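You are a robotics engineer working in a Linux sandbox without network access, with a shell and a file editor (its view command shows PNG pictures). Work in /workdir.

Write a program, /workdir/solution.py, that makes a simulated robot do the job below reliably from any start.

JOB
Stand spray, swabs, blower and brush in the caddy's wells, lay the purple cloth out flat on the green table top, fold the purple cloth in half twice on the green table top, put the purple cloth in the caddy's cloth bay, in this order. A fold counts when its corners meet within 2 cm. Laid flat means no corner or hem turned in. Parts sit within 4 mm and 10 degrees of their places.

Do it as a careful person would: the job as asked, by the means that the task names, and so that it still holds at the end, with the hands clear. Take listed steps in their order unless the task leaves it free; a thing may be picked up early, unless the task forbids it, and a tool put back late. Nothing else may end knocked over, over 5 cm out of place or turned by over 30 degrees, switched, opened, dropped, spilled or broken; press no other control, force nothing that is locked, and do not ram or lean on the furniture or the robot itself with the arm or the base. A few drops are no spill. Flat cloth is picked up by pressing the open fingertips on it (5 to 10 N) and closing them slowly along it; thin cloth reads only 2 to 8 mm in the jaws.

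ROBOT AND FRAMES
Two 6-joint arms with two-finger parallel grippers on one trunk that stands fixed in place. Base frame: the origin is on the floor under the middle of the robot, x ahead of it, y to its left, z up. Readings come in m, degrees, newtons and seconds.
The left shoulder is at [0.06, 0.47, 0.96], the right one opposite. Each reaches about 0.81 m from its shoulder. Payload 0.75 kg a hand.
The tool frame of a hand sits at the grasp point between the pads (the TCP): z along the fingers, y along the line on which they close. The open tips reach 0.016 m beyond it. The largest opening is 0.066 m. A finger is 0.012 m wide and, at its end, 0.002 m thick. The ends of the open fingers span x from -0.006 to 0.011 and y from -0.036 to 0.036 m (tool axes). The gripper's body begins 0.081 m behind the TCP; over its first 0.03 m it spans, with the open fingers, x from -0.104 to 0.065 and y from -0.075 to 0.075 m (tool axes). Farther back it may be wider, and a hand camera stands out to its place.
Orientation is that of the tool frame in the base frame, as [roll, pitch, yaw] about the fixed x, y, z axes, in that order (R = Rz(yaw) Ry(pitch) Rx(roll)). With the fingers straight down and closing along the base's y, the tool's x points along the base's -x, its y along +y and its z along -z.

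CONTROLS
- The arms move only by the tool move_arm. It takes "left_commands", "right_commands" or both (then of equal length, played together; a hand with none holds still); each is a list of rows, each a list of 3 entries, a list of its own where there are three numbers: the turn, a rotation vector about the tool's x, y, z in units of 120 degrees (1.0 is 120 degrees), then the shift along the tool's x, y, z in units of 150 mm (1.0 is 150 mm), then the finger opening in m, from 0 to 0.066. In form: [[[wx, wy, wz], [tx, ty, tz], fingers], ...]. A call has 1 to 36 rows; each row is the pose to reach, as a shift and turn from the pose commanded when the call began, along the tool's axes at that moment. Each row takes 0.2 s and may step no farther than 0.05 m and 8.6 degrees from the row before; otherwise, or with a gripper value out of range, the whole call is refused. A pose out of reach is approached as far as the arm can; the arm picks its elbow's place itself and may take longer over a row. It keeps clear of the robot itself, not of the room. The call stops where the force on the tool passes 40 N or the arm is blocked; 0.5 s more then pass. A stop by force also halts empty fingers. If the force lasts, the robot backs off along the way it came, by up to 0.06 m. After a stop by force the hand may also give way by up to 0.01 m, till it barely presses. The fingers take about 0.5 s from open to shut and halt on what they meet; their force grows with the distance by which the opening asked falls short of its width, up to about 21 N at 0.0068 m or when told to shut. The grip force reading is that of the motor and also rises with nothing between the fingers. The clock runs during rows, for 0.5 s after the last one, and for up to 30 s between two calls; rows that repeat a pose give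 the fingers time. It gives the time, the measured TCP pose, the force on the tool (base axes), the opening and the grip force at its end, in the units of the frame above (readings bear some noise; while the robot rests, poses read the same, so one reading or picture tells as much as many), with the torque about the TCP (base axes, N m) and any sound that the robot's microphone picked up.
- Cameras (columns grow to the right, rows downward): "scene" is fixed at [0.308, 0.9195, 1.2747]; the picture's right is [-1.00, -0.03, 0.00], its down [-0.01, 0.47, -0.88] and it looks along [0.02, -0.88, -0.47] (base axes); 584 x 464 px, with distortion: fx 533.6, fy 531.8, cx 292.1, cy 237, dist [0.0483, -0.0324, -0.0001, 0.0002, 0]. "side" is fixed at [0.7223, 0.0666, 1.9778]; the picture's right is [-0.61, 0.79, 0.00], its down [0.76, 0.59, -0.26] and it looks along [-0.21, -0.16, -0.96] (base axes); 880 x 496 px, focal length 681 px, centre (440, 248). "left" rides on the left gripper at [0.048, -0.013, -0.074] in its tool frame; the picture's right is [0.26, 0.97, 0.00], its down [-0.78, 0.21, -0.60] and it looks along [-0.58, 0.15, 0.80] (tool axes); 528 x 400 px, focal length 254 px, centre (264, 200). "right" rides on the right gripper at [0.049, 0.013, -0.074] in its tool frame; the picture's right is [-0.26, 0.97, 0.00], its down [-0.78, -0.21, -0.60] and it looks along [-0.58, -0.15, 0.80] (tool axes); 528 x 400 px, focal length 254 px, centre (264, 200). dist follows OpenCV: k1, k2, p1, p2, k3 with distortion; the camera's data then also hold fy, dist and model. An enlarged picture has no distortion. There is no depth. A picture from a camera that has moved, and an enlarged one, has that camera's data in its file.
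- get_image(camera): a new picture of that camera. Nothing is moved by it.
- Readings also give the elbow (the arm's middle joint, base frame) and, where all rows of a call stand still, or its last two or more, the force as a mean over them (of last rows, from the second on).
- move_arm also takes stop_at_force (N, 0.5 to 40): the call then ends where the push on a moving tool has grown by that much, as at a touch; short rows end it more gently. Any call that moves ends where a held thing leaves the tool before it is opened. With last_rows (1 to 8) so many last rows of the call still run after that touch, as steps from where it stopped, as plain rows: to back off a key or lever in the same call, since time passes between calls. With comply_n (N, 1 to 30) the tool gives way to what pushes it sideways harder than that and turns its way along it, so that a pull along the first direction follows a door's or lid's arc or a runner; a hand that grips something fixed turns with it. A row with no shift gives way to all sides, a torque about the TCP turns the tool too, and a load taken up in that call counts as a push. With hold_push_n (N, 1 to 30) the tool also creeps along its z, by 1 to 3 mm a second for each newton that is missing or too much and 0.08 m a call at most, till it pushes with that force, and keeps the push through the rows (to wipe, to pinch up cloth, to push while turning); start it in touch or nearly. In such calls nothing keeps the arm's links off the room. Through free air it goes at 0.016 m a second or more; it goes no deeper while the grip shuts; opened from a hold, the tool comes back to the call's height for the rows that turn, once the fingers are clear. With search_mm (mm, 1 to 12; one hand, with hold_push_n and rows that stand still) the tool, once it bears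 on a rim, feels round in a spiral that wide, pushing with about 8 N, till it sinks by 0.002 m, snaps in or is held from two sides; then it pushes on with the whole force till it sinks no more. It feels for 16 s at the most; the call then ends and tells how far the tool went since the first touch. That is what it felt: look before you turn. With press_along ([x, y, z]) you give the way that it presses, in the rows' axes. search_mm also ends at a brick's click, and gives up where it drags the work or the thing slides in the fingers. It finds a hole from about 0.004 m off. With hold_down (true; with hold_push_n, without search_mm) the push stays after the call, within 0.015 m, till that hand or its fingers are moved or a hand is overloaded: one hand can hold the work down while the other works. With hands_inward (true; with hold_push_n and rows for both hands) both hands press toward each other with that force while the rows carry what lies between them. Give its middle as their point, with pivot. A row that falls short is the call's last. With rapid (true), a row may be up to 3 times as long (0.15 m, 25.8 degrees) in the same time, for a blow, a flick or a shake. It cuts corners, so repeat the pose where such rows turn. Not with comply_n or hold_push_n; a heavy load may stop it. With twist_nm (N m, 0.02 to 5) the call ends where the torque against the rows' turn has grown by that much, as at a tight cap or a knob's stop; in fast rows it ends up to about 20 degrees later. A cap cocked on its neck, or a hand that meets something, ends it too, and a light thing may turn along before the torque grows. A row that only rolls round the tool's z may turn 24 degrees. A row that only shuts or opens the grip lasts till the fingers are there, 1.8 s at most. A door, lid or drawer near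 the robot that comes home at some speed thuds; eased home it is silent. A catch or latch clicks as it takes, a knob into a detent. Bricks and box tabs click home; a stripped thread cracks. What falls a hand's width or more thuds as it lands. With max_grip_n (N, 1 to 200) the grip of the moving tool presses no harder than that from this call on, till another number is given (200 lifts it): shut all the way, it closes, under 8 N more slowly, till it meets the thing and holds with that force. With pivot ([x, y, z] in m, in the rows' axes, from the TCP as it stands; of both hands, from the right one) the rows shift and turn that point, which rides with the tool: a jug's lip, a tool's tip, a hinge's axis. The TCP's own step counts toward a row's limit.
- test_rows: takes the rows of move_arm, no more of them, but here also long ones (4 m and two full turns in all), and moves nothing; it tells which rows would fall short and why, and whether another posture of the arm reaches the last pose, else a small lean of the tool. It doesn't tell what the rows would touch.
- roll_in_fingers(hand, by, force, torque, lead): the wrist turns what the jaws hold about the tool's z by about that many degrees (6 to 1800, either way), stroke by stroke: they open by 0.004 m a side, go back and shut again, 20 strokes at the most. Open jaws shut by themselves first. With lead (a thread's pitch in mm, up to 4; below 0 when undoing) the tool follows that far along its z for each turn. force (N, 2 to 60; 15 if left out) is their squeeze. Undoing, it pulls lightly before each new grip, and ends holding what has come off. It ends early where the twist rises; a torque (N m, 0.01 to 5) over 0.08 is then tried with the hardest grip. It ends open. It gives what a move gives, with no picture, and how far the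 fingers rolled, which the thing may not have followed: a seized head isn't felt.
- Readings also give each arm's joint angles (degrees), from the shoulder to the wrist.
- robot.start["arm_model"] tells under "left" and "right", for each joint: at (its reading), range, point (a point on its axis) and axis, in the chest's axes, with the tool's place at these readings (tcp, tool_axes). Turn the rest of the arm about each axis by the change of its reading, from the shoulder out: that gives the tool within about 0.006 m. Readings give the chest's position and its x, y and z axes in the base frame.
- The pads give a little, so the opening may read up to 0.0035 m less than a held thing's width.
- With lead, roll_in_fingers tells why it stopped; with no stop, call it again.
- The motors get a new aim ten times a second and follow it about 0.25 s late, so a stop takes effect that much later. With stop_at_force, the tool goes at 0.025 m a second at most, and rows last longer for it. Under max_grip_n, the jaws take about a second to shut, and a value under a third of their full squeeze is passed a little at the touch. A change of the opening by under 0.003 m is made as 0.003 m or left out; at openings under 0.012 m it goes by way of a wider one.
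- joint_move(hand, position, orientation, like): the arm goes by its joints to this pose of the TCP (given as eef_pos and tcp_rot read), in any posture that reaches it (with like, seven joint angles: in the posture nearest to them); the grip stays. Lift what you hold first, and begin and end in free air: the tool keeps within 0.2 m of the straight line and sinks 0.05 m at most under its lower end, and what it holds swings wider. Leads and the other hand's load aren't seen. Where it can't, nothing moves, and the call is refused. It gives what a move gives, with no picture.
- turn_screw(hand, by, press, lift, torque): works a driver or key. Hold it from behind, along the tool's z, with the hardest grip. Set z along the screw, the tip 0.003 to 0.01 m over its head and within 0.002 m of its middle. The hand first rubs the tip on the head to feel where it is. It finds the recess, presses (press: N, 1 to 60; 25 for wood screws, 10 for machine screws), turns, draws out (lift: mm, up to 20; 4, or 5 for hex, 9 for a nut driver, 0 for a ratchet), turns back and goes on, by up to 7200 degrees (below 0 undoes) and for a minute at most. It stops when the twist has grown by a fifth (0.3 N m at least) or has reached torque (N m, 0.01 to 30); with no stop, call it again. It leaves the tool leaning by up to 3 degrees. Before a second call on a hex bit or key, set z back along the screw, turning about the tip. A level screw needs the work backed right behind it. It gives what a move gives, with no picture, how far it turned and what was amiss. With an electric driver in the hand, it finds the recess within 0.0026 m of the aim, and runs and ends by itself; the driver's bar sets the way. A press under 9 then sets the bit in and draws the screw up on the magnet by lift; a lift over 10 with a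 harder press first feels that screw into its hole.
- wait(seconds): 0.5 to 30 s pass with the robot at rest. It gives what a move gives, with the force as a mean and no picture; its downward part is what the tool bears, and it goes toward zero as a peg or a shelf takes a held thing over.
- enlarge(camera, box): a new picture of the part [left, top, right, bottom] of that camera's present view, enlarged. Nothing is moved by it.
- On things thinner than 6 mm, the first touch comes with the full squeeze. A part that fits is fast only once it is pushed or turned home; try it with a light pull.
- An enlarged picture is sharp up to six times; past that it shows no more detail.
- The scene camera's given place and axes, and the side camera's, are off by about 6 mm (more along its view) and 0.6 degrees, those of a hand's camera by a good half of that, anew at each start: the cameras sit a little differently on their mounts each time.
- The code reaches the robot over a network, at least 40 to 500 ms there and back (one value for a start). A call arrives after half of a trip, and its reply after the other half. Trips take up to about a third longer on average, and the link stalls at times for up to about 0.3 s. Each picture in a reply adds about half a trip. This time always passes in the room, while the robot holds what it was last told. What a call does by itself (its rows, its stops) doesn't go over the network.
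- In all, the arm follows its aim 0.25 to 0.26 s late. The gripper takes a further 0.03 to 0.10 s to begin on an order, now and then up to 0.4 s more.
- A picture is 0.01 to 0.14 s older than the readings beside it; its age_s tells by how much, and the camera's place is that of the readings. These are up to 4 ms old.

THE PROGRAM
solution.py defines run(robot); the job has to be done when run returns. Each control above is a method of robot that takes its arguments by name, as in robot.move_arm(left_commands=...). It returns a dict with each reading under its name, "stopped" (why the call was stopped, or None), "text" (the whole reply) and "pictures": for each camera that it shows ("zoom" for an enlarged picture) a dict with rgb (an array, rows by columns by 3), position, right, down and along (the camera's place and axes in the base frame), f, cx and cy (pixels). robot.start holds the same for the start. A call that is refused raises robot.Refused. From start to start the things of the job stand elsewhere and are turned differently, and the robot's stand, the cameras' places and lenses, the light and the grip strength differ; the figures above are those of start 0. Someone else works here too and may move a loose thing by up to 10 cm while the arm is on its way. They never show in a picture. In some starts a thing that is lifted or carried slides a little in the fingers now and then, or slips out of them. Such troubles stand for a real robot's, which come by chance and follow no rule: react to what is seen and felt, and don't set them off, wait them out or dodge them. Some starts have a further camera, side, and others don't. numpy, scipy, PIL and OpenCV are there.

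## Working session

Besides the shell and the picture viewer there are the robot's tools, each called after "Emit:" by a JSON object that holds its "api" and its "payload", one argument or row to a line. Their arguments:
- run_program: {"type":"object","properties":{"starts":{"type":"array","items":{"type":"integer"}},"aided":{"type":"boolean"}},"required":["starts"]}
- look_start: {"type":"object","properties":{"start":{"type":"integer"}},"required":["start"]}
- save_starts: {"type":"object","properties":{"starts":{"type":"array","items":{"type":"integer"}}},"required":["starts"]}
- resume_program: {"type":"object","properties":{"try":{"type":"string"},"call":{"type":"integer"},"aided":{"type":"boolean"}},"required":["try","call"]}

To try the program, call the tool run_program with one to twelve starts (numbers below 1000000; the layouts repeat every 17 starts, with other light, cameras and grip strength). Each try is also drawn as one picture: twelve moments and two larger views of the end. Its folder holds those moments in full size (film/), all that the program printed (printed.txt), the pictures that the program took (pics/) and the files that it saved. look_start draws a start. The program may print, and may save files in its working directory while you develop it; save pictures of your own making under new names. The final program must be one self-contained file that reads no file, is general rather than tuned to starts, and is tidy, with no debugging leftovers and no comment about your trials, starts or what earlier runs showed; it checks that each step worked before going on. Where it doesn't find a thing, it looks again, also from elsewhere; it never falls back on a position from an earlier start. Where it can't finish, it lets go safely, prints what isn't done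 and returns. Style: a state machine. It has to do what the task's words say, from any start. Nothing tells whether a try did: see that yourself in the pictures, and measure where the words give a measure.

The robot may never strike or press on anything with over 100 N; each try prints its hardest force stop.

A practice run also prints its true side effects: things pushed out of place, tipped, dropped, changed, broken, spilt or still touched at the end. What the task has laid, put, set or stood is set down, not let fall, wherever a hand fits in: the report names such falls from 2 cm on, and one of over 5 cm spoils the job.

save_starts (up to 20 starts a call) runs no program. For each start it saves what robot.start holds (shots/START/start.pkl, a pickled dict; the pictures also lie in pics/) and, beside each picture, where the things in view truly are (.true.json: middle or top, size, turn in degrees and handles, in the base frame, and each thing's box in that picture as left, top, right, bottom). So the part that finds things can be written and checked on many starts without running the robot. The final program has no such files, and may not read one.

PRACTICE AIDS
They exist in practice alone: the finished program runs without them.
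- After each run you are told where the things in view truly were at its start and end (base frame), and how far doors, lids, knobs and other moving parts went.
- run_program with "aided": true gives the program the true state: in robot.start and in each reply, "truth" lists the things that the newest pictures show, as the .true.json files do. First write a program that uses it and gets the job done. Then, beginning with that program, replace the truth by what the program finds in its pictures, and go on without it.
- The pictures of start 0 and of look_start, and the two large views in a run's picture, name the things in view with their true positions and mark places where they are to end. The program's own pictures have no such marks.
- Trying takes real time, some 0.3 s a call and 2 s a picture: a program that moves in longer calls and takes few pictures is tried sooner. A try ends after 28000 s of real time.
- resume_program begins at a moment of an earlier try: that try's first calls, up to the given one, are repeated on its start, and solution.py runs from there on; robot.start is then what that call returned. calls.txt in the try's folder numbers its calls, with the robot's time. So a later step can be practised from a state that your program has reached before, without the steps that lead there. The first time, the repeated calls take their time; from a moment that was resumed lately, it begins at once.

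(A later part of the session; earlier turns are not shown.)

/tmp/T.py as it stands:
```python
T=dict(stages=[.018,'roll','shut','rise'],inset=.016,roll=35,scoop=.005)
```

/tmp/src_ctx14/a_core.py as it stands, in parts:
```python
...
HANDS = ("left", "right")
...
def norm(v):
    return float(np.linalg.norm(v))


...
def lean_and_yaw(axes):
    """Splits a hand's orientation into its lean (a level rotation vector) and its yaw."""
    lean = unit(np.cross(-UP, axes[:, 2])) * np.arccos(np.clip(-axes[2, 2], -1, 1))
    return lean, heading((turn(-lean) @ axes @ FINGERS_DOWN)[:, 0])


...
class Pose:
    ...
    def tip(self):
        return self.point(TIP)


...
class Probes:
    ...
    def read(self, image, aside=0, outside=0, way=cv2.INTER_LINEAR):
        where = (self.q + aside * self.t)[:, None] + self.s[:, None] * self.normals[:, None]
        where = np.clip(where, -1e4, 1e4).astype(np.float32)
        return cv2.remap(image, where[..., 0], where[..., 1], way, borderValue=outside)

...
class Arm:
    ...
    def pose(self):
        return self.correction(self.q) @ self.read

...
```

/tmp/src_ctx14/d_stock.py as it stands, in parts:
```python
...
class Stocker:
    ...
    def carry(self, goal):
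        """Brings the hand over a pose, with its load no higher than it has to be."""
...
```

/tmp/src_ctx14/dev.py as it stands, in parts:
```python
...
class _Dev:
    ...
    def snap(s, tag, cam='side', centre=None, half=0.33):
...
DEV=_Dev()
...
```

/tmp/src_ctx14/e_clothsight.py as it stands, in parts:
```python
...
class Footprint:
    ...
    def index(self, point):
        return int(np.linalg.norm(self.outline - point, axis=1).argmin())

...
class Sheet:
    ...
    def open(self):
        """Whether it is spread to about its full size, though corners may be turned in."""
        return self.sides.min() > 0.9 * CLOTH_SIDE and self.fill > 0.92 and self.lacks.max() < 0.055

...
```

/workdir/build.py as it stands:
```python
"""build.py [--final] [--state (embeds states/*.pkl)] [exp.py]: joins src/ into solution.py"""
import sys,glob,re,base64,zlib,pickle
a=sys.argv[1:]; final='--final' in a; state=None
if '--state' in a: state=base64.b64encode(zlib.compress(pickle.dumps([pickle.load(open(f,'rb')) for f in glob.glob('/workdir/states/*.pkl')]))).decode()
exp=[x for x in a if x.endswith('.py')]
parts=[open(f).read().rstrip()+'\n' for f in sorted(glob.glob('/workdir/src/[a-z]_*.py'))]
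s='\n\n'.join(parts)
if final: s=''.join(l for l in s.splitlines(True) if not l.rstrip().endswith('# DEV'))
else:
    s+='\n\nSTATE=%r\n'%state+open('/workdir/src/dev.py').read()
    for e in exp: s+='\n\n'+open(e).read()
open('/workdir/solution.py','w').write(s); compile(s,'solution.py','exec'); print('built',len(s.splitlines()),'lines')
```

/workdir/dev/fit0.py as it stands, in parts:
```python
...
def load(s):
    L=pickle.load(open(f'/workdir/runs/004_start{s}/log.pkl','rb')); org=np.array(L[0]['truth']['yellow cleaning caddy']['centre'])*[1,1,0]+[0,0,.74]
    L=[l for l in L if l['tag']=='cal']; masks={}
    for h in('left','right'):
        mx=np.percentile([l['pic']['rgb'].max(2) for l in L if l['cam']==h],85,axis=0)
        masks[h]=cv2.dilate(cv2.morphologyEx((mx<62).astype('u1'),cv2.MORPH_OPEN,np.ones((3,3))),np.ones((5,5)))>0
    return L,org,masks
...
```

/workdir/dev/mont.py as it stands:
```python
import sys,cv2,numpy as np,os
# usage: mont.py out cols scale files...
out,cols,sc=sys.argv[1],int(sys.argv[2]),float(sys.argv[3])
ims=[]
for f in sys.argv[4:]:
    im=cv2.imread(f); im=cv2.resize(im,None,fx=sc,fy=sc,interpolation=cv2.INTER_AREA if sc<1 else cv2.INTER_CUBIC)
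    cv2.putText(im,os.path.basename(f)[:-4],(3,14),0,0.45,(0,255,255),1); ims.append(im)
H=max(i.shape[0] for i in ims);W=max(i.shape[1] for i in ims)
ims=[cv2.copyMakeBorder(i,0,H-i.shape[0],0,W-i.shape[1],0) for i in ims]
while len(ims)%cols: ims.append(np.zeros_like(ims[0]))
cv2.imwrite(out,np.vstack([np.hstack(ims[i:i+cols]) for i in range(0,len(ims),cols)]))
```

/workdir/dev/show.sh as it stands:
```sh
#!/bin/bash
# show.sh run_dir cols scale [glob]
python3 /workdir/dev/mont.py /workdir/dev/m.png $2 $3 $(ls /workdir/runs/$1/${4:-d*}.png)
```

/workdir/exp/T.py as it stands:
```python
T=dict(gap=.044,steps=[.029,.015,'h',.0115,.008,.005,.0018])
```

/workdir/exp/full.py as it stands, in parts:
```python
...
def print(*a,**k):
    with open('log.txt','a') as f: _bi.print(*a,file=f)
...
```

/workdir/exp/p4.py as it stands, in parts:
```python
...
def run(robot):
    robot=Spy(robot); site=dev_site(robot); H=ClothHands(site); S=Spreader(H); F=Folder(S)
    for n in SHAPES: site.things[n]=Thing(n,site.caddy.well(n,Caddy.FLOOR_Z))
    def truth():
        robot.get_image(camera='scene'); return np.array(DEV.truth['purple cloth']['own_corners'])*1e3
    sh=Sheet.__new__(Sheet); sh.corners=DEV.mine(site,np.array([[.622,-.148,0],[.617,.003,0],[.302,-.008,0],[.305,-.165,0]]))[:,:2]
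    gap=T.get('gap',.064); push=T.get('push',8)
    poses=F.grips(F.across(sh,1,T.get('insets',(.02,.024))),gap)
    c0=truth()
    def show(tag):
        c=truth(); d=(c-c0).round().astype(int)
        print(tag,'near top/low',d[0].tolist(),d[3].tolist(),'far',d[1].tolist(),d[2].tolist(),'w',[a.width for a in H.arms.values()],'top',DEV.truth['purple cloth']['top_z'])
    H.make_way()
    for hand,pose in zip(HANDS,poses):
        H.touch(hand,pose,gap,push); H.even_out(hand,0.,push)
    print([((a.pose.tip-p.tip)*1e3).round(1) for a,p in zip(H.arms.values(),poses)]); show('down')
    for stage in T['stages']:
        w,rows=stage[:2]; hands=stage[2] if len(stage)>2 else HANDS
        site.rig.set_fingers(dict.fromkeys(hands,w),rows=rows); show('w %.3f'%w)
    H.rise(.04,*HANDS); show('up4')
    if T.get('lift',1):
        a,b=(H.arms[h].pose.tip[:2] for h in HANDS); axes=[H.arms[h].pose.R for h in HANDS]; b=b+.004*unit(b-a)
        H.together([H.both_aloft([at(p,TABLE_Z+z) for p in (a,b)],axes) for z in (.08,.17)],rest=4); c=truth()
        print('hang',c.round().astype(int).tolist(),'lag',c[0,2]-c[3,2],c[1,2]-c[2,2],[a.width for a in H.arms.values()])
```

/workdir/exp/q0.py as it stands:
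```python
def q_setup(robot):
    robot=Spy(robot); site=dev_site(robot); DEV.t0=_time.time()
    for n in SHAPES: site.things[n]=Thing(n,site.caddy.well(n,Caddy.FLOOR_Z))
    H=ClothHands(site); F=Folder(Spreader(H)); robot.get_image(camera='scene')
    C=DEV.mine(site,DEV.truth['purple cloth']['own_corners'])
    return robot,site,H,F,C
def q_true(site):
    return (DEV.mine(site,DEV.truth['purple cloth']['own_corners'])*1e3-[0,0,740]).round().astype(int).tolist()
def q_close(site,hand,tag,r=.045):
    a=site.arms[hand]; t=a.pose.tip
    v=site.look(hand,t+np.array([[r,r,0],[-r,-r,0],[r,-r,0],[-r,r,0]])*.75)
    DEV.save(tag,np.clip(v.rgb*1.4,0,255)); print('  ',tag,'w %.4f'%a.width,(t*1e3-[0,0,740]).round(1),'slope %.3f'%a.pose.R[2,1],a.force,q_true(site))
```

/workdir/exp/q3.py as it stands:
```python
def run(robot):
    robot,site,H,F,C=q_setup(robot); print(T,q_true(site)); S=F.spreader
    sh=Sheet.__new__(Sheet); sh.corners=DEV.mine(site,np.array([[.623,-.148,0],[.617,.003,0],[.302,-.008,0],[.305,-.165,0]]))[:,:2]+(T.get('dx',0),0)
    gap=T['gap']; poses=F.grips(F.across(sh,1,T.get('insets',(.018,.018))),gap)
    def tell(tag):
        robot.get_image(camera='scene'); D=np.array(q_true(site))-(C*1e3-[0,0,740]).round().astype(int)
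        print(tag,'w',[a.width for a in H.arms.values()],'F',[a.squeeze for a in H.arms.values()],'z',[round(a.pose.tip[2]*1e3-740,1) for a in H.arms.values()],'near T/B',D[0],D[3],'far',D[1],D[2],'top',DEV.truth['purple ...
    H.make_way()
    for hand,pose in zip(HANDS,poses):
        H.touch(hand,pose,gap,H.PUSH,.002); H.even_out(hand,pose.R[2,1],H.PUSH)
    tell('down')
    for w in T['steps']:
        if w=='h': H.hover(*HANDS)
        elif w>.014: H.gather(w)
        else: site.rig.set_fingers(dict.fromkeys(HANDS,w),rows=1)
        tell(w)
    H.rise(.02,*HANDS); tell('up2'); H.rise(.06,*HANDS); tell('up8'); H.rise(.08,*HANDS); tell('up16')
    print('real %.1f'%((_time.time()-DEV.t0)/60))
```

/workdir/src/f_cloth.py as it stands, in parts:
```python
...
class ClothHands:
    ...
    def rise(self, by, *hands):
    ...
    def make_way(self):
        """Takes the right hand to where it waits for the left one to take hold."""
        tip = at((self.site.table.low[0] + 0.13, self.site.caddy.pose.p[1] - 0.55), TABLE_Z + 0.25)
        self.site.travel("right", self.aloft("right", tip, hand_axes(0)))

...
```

```bash
cd /workdir; cat > dev/f2.py <<'E'
import sys,re,ast,glob,numpy as np
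for r in sys.argv[1:]:
    f=glob.glob('runs/%s*/log.txt'%r) or glob.glob('runs/%s*/printed.txt'%r)
    L=open(f[0]).read().splitlines(); on=False; n=0
    idx=[i for i,l in enumerate(L) if l.strip().startswith('corner')]
    for i in idx:
        j=max(k for k in range(i) if L[k].startswith('fold'))
        print('==',r)
        for l in L[j-2:i+14]:
            m=re.match(r'\s*snap \d+ (\w+) (\[\[.*?\]\])',l)
            if m: print('  %-9s'%m[1],(np.array(ast.literal_eval(m[2]))*1e3-[0,0,740]).round().astype(int).tolist())
            elif 'scan d' in l or l.strip().startswith('corner'): print('  ',l.strip()[:130])
            if l.startswith(('stow','spread','recover')): break
E
python3 dev/f2.py 068 069 077_start18 077_start20 077_start22 077_start23 077_start25 077_start30 2>&1 | cut -c1-140
```

```text
== 068
   scan d000 area 0.51  open 0.5 [[304, -166, 2], [611, -150, 2], [624, -147, 1], [306, -163, 1]]
  ridge     [[317, -162, 11], [597, -162, 2], [610, -159, 1], [318, -158, 4]]
  ridge     [[323, -157, 19], [589, -168, 2], [599, -168, 1], [323, -155, 7]]
  up        [[329, -159, 138], [499, -180, 2], [509, -180, 1], [329, -157, 126]]
   corner [ 0.5114 -0.1779] [ 0.2005 -0.014 ] [0.0027, 0.0025]
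  down      [[470, -174, 26], [506, -180, 2], [515, -180, 1], [470, -172, 14]]
  open      [[473, -178, 28], [506, -180, 2], [515, -180, 1], [466, -173, 10]]
   scan d008 area 0.26  open 0.25 [[508, -178, 11], [504, -177, 2], [513, -177, 1], [476, -168, 12]]
== 069
   scan d000 area 0.51  open 0.5 [[304, -166, 2], [611, -150, 2], [624, -147, 1], [306, -163, 1]]
  ridge     [[316, -159, 18], [596, -162, 2], [610, -160, 1], [316, -160, 1]]
  ridge     [[322, -160, 19], [594, -163, 2], [609, -160, 1], [313, -156, 1]]
  up        [[330, -160, 138], [500, -176, 2], [516, -173, 1], [320, -155, 118]]
   corner [ 0.5186 -0.1724] [ 0.2077 -0.0085] [0.0031, 0.0022]
  down      [[478, -170, 25], [504, -176, 2], [519, -173, 1], [466, -164, 6]]
  open      [[472, -170, 25], [504, -176, 2], [519, -173, 1], [463, -166, 5]]
  smoothed  [[511, -174, 2], [497, -174, 1], [513, -172, 1], [498, -170, 14]]
  smoothed  [[510, -168, 2], [497, -169, 1], [512, -166, 1], [497, -166, 14]]
   scan d010 area 0.26  open 0.26 [[508, -165, 2], [495, -166, 1], [510, -163, 1], [495, -163, 14]]
== 077_start18
   scan d013 area 0.51  open 0.5 [[303, -205, 3], [310, -214, 2], [618, -210, 12], [619, -200, 1]]
  ridge     [[320, -204, 6], [320, -210, 12], [606, -209, 12], [608, -198, 1]]
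  ridge     [[324, -202, 11], [324, -209, 15], [599, -211, 12], [601, -201, 1]]
  up        [[329, -204, 129], [329, -211, 132], [500, -215, 12], [504, -205, 1]]
   corner [ 0.5077 -0.214 ] [0.1992 0.0053] [0.0028, 0.0024]
  down      [[471, -194, 21], [471, -202, 24], [509, -210, 17], [513, -200, 3]]
  open      [[464, -195, 15], [468, -205, 18], [510, -210, 16], [513, -200, 2]]
  smoothed  [[508, -195, 9], [510, -209, 12], [508, -215, 3], [509, -207, 1]]
  smoothed  [[504, -190, 9], [506, -203, 12], [505, -209, 3], [506, -201, 1]]
   scan d023 area 0.27  open 0.27 [[500, -190, 9], [502, -203, 12], [501, -209, 3], [502, -201, 1]]
== 077_start20
   scan d009 area 0.51  open 0.5 [[316, -157, 1], [620, -146, 5], [631, -144, 8], [319, -153, 1]]
  ridge     [[326, -156, 7], [602, -149, 5], [614, -149, 8], [327, -147, 4]]
  ridge     [[331, -158, 10], [596, -145, 5], [608, -144, 7], [332, -146, 7]]
  up        [[339, -159, 127], [514, -161, 5], [525, -161, 7], [340, -147, 124]]
   corner [ 0.5257 -0.1604] [ 0.2064 -0.0045] [0.0032, 0.0027]
  down      [[485, -161, 18], [517, -160, 5], [527, -160, 8], [485, -149, 15]]
  open      [[478, -157, 27], [517, -160, 6], [528, -160, 8], [485, -146, 21]]
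  smoothed  [[524, -159, 14], [511, -159, 2], [522, -158, 6], [504, -154, 13]]
  smoothed  [[523, -153, 13], [510, -154, 2], [522, -152, 5], [503, -149, 13]]
   scan d019 area 0.26  open 0.26 [[521, -150, 13], [508, -151, 2], [520, -149, 5], [501, -146, 13]]
== 077_start22
   scan d019 area 0.51  open 0.51 [[324, -163, 3], [626, -152, 19], [644, -139, 1], [330, -170, 1]]
  ridge     [[327, -157, 23], [603, -157, 20], [625, -143, 1], [323, -155, 13]]
  ridge     [[333, -161, 24], [589, -161, 18], [616, -144, 1], [328, -151, 16]]
  up        [[344, -161, 144], [503, -155, 18], [532, -137, 1], [339, -152, 138]]
   corner [ 0.5385 -0.1586] [0.2126 0.0042] [0.0029, 0.0026]
  down      [[497, -160, 28], [503, -154, 1], [531, -137, 1], [493, -151, 23]]
  open      [[506, -156, 40], [503, -155, 6], [532, -137, 1], [491, -151, 31]]
  smoothed  [[528, -159, 3], [498, -147, 2], [526, -135, 1], [512, -161, 6]]
  smoothed  [[525, -153, 3], [495, -141, 1], [523, -129, 1], [510, -155, 6]]
   scan d029 area 0.28  open 0.27 [[531, -154, 3], [501, -142, 1], [529, -130, 1], [516, -156, 6]]
```

```bash
cd /workdir; python3 - <<'E'
s=open('exp/q3.py').read()
s=s.replace("""    H.rise(.02,*HANDS); tell('up2'); H.rise(.06,*HANDS); tell('up8'); H.rise(.08,*HANDS); tell('up16')
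""","""    H.rise(.02,*HANDS); tell('up2')
    edge,brink,y=S.edge,S.brink,S.lane
    way=[(brink,.17),(brink,.07),(edge+.02,.05),(edge+.07,.045),(edge+.13,.03),(edge+.16,.014)]
    H.holds=lambda hand: True
    F.carry([(np.array([x,y]),-90,h) for x,h in way])
    DEV.snap('end'); C=np.array(q_true(site)); print(C.tolist(),sorted(int(round(norm(a-b))) for a,b in itertools.combinations(C,2)))
""").replace("round(a.pose.tip[2]*1e3-740,1)","float(round(a.pose.tip[2]*1e3-740,1))")
open('exp/q3.py','w').write(s)
E
echo "T=dict(gap=.052,steps=[.036,.022,.0151,'h',.0105,.0062,.0019])" > exp/T.py; python3 build.py --state exp/q0.py exp/T.py exp/q3.py
```

```text
built 2966 lines
```

Emit:
{"api": "resume_program", "payload": {
  "try": "051_start11",
  "call": 246,
  "aided": true
}}

```text
start 11: the program ran to its end; ended at 493 s after 40 calls; force stops 0; side effects: none; picture: runs/082_start11/film.png
truly, at the start (base frame, m): blue spray bottle middle [0.338, 0.325, 0.79], turned -48.0 degrees; white swab pot middle [0.332, 0.181, 0.777], turned 66.0 degrees; red dust blower middle [0.379, -0.07, 0.794], turned -85.0 degrees; dusting brush middle [0.318, 0.401, 0.793], turned 159.0 degrees; purple cloth middle [0.555, -0.207, 0.755], its own corners [[0.555, -0.087, 0.741], [0.498, -0.162, 0.741], [0.531, -0.348, 0.745], [0.63, -0.185, 0.741]], 26% lying open; green table top top [0.536, -0.108, 0.74], turned 90.0 degrees; caddy's cloth bay top [0.5, 0.126, 0.744], turned -90.0 degrees; yellow cleaning caddy middle [0.5, 0.19, 0.753], turned -90.0 degrees
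truly, at the end (base frame, m): blue spray bottle middle [0.578, 0.324, 0.794], turned -112.0 degrees; white swab pot middle [0.528, 0.324, 0.781], turned 91.0 degrees; red dust blower middle [0.471, 0.324, 0.798], turned -46.0 degrees; dusting brush middle [0.422, 0.324, 0.797], turned 151.0 degrees; purple cloth middle [0.376, -0.066, 0.744], its own corners [[0.317, -0.167, 0.741], [0.312, -0.148, 0.741], [0.257, -0.047, 0.739], [0.26, -0.056, 0.75]], 32% lying open; green table top top [0.536, -0.108, 0.74], turned 90.0 degrees; caddy's cloth bay top [0.501, 0.125, 0.744], turned -90.0 degrees; yellow cleaning caddy middle [0.501, 0.19, 0.753], turned -90.0 degrees
{'gap': 0.052, 'steps': [0.036, 0.022, 0.0151, 'h', 0.0105, 0.0062, 0.0019]} [[304, -166, 2], [611, -150, 2], [624, -147, 1], [306, -163, 1]]
      miss left [-1.6 -1.3  0.1] 0.001
      miss right [ 1.  -2.1 -0.7] 0.001
down w [0.0518, 0.052] F [0.1, 0.2] z [6.1, 4.4] near T/B [0 0 0] [0 0 0] far [-1  0  0] [0 0 0] top 0.754
0.036 w [0.0364, 0.0355] F [0.0, 0.1] z [6.2, 4.4] near T/B [10 -1  0] [10 -2  0] far [-9  0  0] [-10  -2   0] top 0.758
0.022 w [0.0217, 0.0219] F [0.1, 0.0] z [6.2, 4.4] near T/B [17 -2  0] [17 -3  0] far [-16   2   0] [-16  -1   0] top 0.759
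0.0151 w [0.0152, 0.0135] F [0.1, 2.5] z [6.2, 4.4] near T/B [18  0  0] [18 -1  0] far [-18   0   0] [-17  -2   0] top 0.758
      hover [-1.1  2.4  0.1] [-1.1 -1.4  0.4]
      hover [-1.2  2.5  1.3] [-1.2 -0.9  2.2]
      hover [0.4 1.6 3.8] [-1.  -0.8  2.2]
h w [0.0154, 0.0161] F [0.0, 0.0] z [9.9, 6.6] near T/B [17  0  0] [17  0  0] far [-18   0   0] [-17  -2   0] top 0.761
0.0105 w [0.0104, 0.011] F [5.1, 2.8] z [10.2, 6.7] near T/B [17  4  0] [16  3  0] far [-18   0   0] [-16  -2   0] top 0.762
0.0062 w [0.0072, 0.008] F [11.5, 26.1] z [10.5, 6.7] near T/B [19  2  0] [19  1  0] far [-18   3   0] [-16   2   0] top 0.761
0.0019 w [0.0053, 0.008] F [20.5, 25.9] z [11.0, 6.8] near T/B [20  3  0] [19  2  0] far [-16  11   0] [-14  10   0] top 0.763
up2 w [0.0029, 0.008] F [6.1, 26.5] z [15.4, 14.0] near T/B [18  6  0] [17  5  0] far [-21  14   0] [-18  14   0] top 0.767
  snap 0 up [[0.441, -0.164, 0.774], [0.474, -0.148, 0.77], [0.498, -0.074, 0.741], [0.413, -0.083, 0.741]] 0.1 0.922 {}
   widths [0.0029, 0.008]
  snap 1 down [[0.317, -0.167, 0.741], [0.312, -0.148, 0.741], [0.257, -0.047, 0.739], [0.261, -0.055, 0.75]] 0.29 0.781 {}
  snap 2 end [[0.317, -0.167, 0.741], [0.312, -0.148, 0.741], [0.257, -0.047, 0.739], [0.26, -0.056, 0.75]] 0.32 0.766 {}
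[[315, -165, 1], [310, -146, 1], [255, -45, -1], [258, -54, 10]] [15, 20, 106, 115, 125, 134]
real 4.1
```

```bash
cd /workdir; grep -h "snap .* ridge" runs/077*/log.txt | awk '{print $(NF-2), $(NF-1)}' | paste - - | sort | column -c 200; grep -h -o "open [0-9.]* \[\[.*" runs/077*/log.txt | python3 -c "
import sys,ast,numpy as np,collections
z=[c[2] for l in sys.stdin if float(l.split()[1])>.8 for c in ast.literal_eval(l[l.index('[['):])]
print(sorted(collections.Counter(z).items()))"; grep -h "snap .* down" runs/077*/log.txt | awk '{print $(NF-2), $(NF-1)}' | column -c 200
```

```text
[(1, 133), (2, 12), (3, 7), (4, 9), (5, 6), (6, 2), (7, 1), (8, 2), (9, 2), (10, 1), (11, 3), (12, 1), (13, 1), (14, 1), (15, 1), (17, 1), (18, 2), (20, 1), (21, 2)]bash: column: command not found
bash: column: command not found
```

```bash
cd /workdir; grep -h "snap .* ridge" runs/077*/log.txt | awk '{print $(NF-2), $(NF-1)}' | paste - - | sort | tr '\n\t' '| '; echo;  grep -h "snap .* down" runs/077*/log.txt | awk '{print $(NF-2), $(NF-1)}' | tr '\n' '|'; echo; grep -h "snap .* up " runs/077*/log.txt | cut -c1-150 | head -12; python3 - <<'E'
import json,glob
t=json.load(open(sorted(glob.glob('/workdir/shots/0/pics/*scene*.true.json')+glob.glob('/workdir/shots/0/*scene*.true.json'))[0]))
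print([x for x in (t if isinstance(t,list) else t['things']) if 'cloth' in x['name']])
E
```

```text
0.23 0.765 0.23 0.774|0.23 0.766 0.23 0.769|0.24 0.764 0.23 0.77|0.24 0.764 0.24 0.771|0.27 0.777 0.27 0.78|0.46 0.766 0.46 0.77|0.47 0.758 0.47 0.766|0.47 0.762 0.46 0.765|0.48 0.755 0.47 0.758|0.48 0.761 0.45 0.765|0.48 0.763 0.46 0.764|0.49 0.754 0.49 0.757|0.89 0.759 0.89 0.76|0.9 0.755 0.9 0.757|0.91 0.754 0.89 0.757|0.91 0.754 0.91 0.755|0.91 0.755 0.91 0.755|0.91 0.762 0.9 0.762|0.92 0.754 0.91 0.755|
0.48 0.77|0.25 0.776|0.2 0.782|0.44 0.806|0.28 0.774|0.21 0.786|0.44 0.775|0.26 0.773|0.19 0.786|0.47 0.787|0.25 0.773|0.18 0.79|0.47 0.781|0.25 0.769|0.19 0.793|0.45 0.784|0.28 0.768|0.47 0.777|0.25 0.774|
  snap 11 up [[0.448, -0.062, 0.772], [0.447, -0.067, 0.763], [0.471, -0.375, 0.761], [0.489, -0.371, 0.765]] 0.08 0.919 {}
  snap 18 up [[0.329, -0.204, 0.869], [0.329, -0.211, 0.872], [0.5, -0.215, 0.752], [0.504, -0.205, 0.741]] 0.31 0.897 {}
  snap 26 up [[0.377, -0.201, 0.819], [0.384, -0.203, 0.807], [0.376, -0.211, 0.801], [0.366, -0.205, 0.798]] 0.06 0.957 {}
  snap 12 up [[0.531, -0.312, 0.768], [0.508, 0.0, 0.763], [0.496, 0.003, 0.759], [0.524, -0.298, 0.768]] 0.1 0.922 {}
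  snap 19 up [[0.582, -0.146, 0.745], [0.362, -0.027, 0.745], [0.396, -0.156, 0.867], [0.563, -0.16, 0.743]] 0.35 0.882 {}
  snap 27 up [[0.403, -0.089, 0.757], [0.452, -0.1, 0.821], [0.431, -0.115, 0.787], [0.395, -0.136, 0.782]] 0.08 0.953 {}
  snap 7 up [[0.45, 0.003, 0.76], [0.436, -0.304, 0.759], [0.435, -0.313, 0.754], [0.454, -0.006, 0.762]] 0.07 0.917 {}
  snap 14 up [[0.339, -0.159, 0.867], [0.514, -0.161, 0.745], [0.525, -0.161, 0.747], [0.34, -0.147, 0.864]] 0.31 0.882 {}
  snap 22 up [[0.394, -0.162, 0.804], [0.384, -0.171, 0.806], [0.384, -0.164, 0.787], [0.398, -0.165, 0.835]] 0.06 0.96 {}
  snap 13 up [[0.464, -0.315, 0.764], [0.486, -0.007, 0.766], [0.445, 0.0, 0.767], [0.457, -0.308, 0.764]] 0.06 0.919 {}
  snap 20 up [[0.521, -0.154, 0.742], [0.342, -0.15, 0.86], [0.341, -0.163, 0.868], [0.516, -0.158, 0.743]] 0.31 0.887 {}
  snap 28 up [[0.363, -0.127, 0.779], [0.389, -0.135, 0.822], [0.364, -0.079, 0.767], [0.357, -0.092, 0.757]] 0.08 0.952 {}
[{'name': 'purple cloth', 'centre': [0.571, -0.291, 0.756], 'corners': [[0.502, -0.213, 0.742], [0.559, -0.428, 0.741], [0.636, -0.4, 0.761], [0.569, -0.184, 0.741]], 'top_z': 0.798, 'own_corners': [[0.569, -0.184, 0.741], [0.54, -0.268, 0.741], [0.559, -0.428, 0.741], [0.637, -0.219, 0.741]], 'lies_open': 0.25, 'box': [156, 171, 224, 215]}, {'name': "caddy's cloth bay", 'top': [0.55, 0.126, 0.744], 'size': [0.202, 0.202], 'yaw': -90.0}]
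```

```bash
cd /workdir; python3 - <<'E'
s=open('exp/q3.py').read()
s=s.replace("T.get('insets',(.018,.018))","T.get('insets',(.02,.024))")
s=s.replace("        tell(w)\n","        tell(w)\n        if w in T.get('close',()): q_close(site,'right','w%s'%w,.06)\n")
s=s.replace("    H.make_way()\n","    print([(lean_and_yaw(p.R)[1],np.degrees(norm(lean_and_yaw(p.R)[0]))) for p in poses]); H.make_way()\n")
open('exp/q3.py','w').write(s)
E
echo "T=dict(gap=.060,steps=[.046,.032,.018,'h',.012,.006,0],close=(.046,.032,.018,0))" > exp/T.py; python3 build.py --state exp/q0.py exp/T.py exp/q3.py
```

```text
built 2967 lines
```

Emit:
{"api": "resume_program", "payload": {
  "try": "051_start11",
  "call": 246,
  "aided": true
}}

```text
start 11: the program ran to its end; ended at 485 s after 41 calls; force stops 0; side effects: none; picture: runs/083_start11/film.png
truly, at the start (base frame, m): blue spray bottle middle [0.338, 0.325, 0.79], turned -48.0 degrees; white swab pot middle [0.332, 0.181, 0.777], turned 66.0 degrees; red dust blower middle [0.379, -0.07, 0.794], turned -85.0 degrees; dusting brush middle [0.318, 0.401, 0.793], turned 159.0 degrees; purple cloth middle [0.555, -0.207, 0.755], its own corners [[0.555, -0.087, 0.741], [0.498, -0.162, 0.741], [0.531, -0.348, 0.745], [0.63, -0.185, 0.741]], 26% lying open; green table top top [0.536, -0.108, 0.74], turned 90.0 degrees; caddy's cloth bay top [0.5, 0.126, 0.744], turned -90.0 degrees; yellow cleaning caddy middle [0.5, 0.19, 0.753], turned -90.0 degrees
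truly, at the end (base frame, m): blue spray bottle middle [0.578, 0.324, 0.794], turned -112.0 degrees; white swab pot middle [0.528, 0.324, 0.781], turned 91.0 degrees; red dust blower middle [0.471, 0.324, 0.798], turned -46.0 degrees; dusting brush middle [0.422, 0.324, 0.797], turned 151.0 degrees; purple cloth middle [0.399, -0.094, 0.743], its own corners [[0.326, -0.177, 0.743], [0.334, -0.162, 0.741], [0.331, -0.173, 0.741], [0.327, -0.176, 0.742]], 26% lying open; green table top top [0.536, -0.108, 0.74], turned 90.0 degrees; caddy's cloth bay top [0.501, 0.125, 0.744], turned -90.0 degrees; yellow cleaning caddy middle [0.501, 0.19, 0.753], turned -90.0 degrees
6, 2], [611, -150, 2], [624, -147, 1], [306, -163, 1]]
[(-88.2820691064658, np.float64(29.999999999999996)), (-88.2820691064658, np.float64(10.000000000000012))]
      miss left [ 1.1 -1.6  3.2] -0.009
      miss right [ 0.7 -0.4  0.1] 0.006
down w [0.0598, 0.06] F [0.1, 0.0] z [6.1, 4.2] near T/B [0 0 0] [0 0 0] far [-1  0  0] [0 0 0] top 0.754
0.046 w [0.0461, 0.0456] F [0.1, 0.1] z [6.2, 4.3] near T/B [8 1 0] [9 0 0] far [-9  0  0] [-9 -1  0] top 0.759
   w0.046 w 0.0456 [ 460.9 -128.7    4.3] slope -0.001 [-4.7 -4.2 10.4] [[312, -165, 2], [602, -150, 2], [615, -148, 1], [315, -163, 1]]
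0.032 w [0.0321, 0.0316] F [0.0, 0.1] z [6.1, 4.1] near T/B [15  1  0] [15  0  0] far [-16   0   0] [-16  -1   0] top 0.764
   w0.032 w 0.0316 [ 460.3 -128.9    4.1] slope -0.003 [-4.4 -4.   8.5] [[319, -165, 2], [595, -150, 2], [608, -148, 1], [321, -163, 1]]
0.018 w [0.0181, 0.0179] F [0.0, 0.5] z [6.0, 4.1] near T/B [21  2  0] [21  1  0] far [-22   1   0] [-23  -1   0] top 0.766
   w0.018 w 0.0179 [ 461.2 -128.7    4.1] slope 0.001 [ 2.2  1.3 10.2] [[325, -164, 2], [589, -149, 2], [601, -148, 1], [327, -162, 1]]
      hover [-1.4  2.7  0.3] [-2.6 -1.3  1. ]
      hover [-1.5  3.2  1.2] [-2.1 -0.8  3.1]
      hover [-0.4  2.   4.2] [-1.3 -0.1  4.3]
h w [0.0181, 0.0176] F [0.1, 0.1] z [10.3, 8.4] near T/B [20  2  0] [21  2  0] far [-22   1   0] [-23  -1   0] top 0.769
0.012 w [0.0113, 0.0117] F [7.2, 0.0] z [11.2, 8.9] near T/B [20  2  0] [20  2  0] far [-23   2   0] [-24   0   0] top 0.77
0.006 w [0.0096, 0.0059] F [22.1, 0.2] z [11.7, 8.9] near T/B [22  0  0] [23  0  0] far [-32  -4   0] [-32  -6   0] top 0.771
0 w [0.0085, 0.0027] F [33.1, 33.1] z [11.6, 8.9] near T/B [22  0  0] [23 -1  0] far [-32  -4   0] [-32  -7   0] top 0.772
   w0 w 0.0027 [ 461.1 -129.1    8.9] slope -0.013 [-3.5 -2.1  1.5] [[326, -166, 2], [579, -154, 2], [592, -154, 1], [329, -164, 1]]
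up2 w [0.0083, 0.0027] F [33.8, 33.1] z [15.0, 14.6] near T/B [22  0  0] [22 -1  0] far [-39  -5   0] [-40  -8   0] top 0.778
  snap 4 up [[0.438, -0.175, 0.779], [0.469, -0.161, 0.785], [0.46, -0.171, 0.781], [0.44, -0.172, 0.78]] 0.05 0.932 {}
   widths [0.0083, 0.0027]
  snap 5 down [[0.325, -0.177, 0.743], [0.333, -0.162, 0.741], [0.33, -0.172, 0.741], [0.326, -0.176, 0.742]] 0.22 0.791 {}
  snap 6 end [[0.326, -0.177, 0.743], [0.334, -0.162, 0.741], [0.331, -0.173, 0.741], [0.327, -0.176, 0.742]] 0.26 0.763 {}
[[324, -175, 3], [332, -160, 1], [329, -171, 1], [325, -174, 2]] [2, 5, 7, 11, 16, 17]
real 4.3
```

```bash
cd /workdir; dev/show.sh 083_start11 4 0.75
```

```text
(no output)
```

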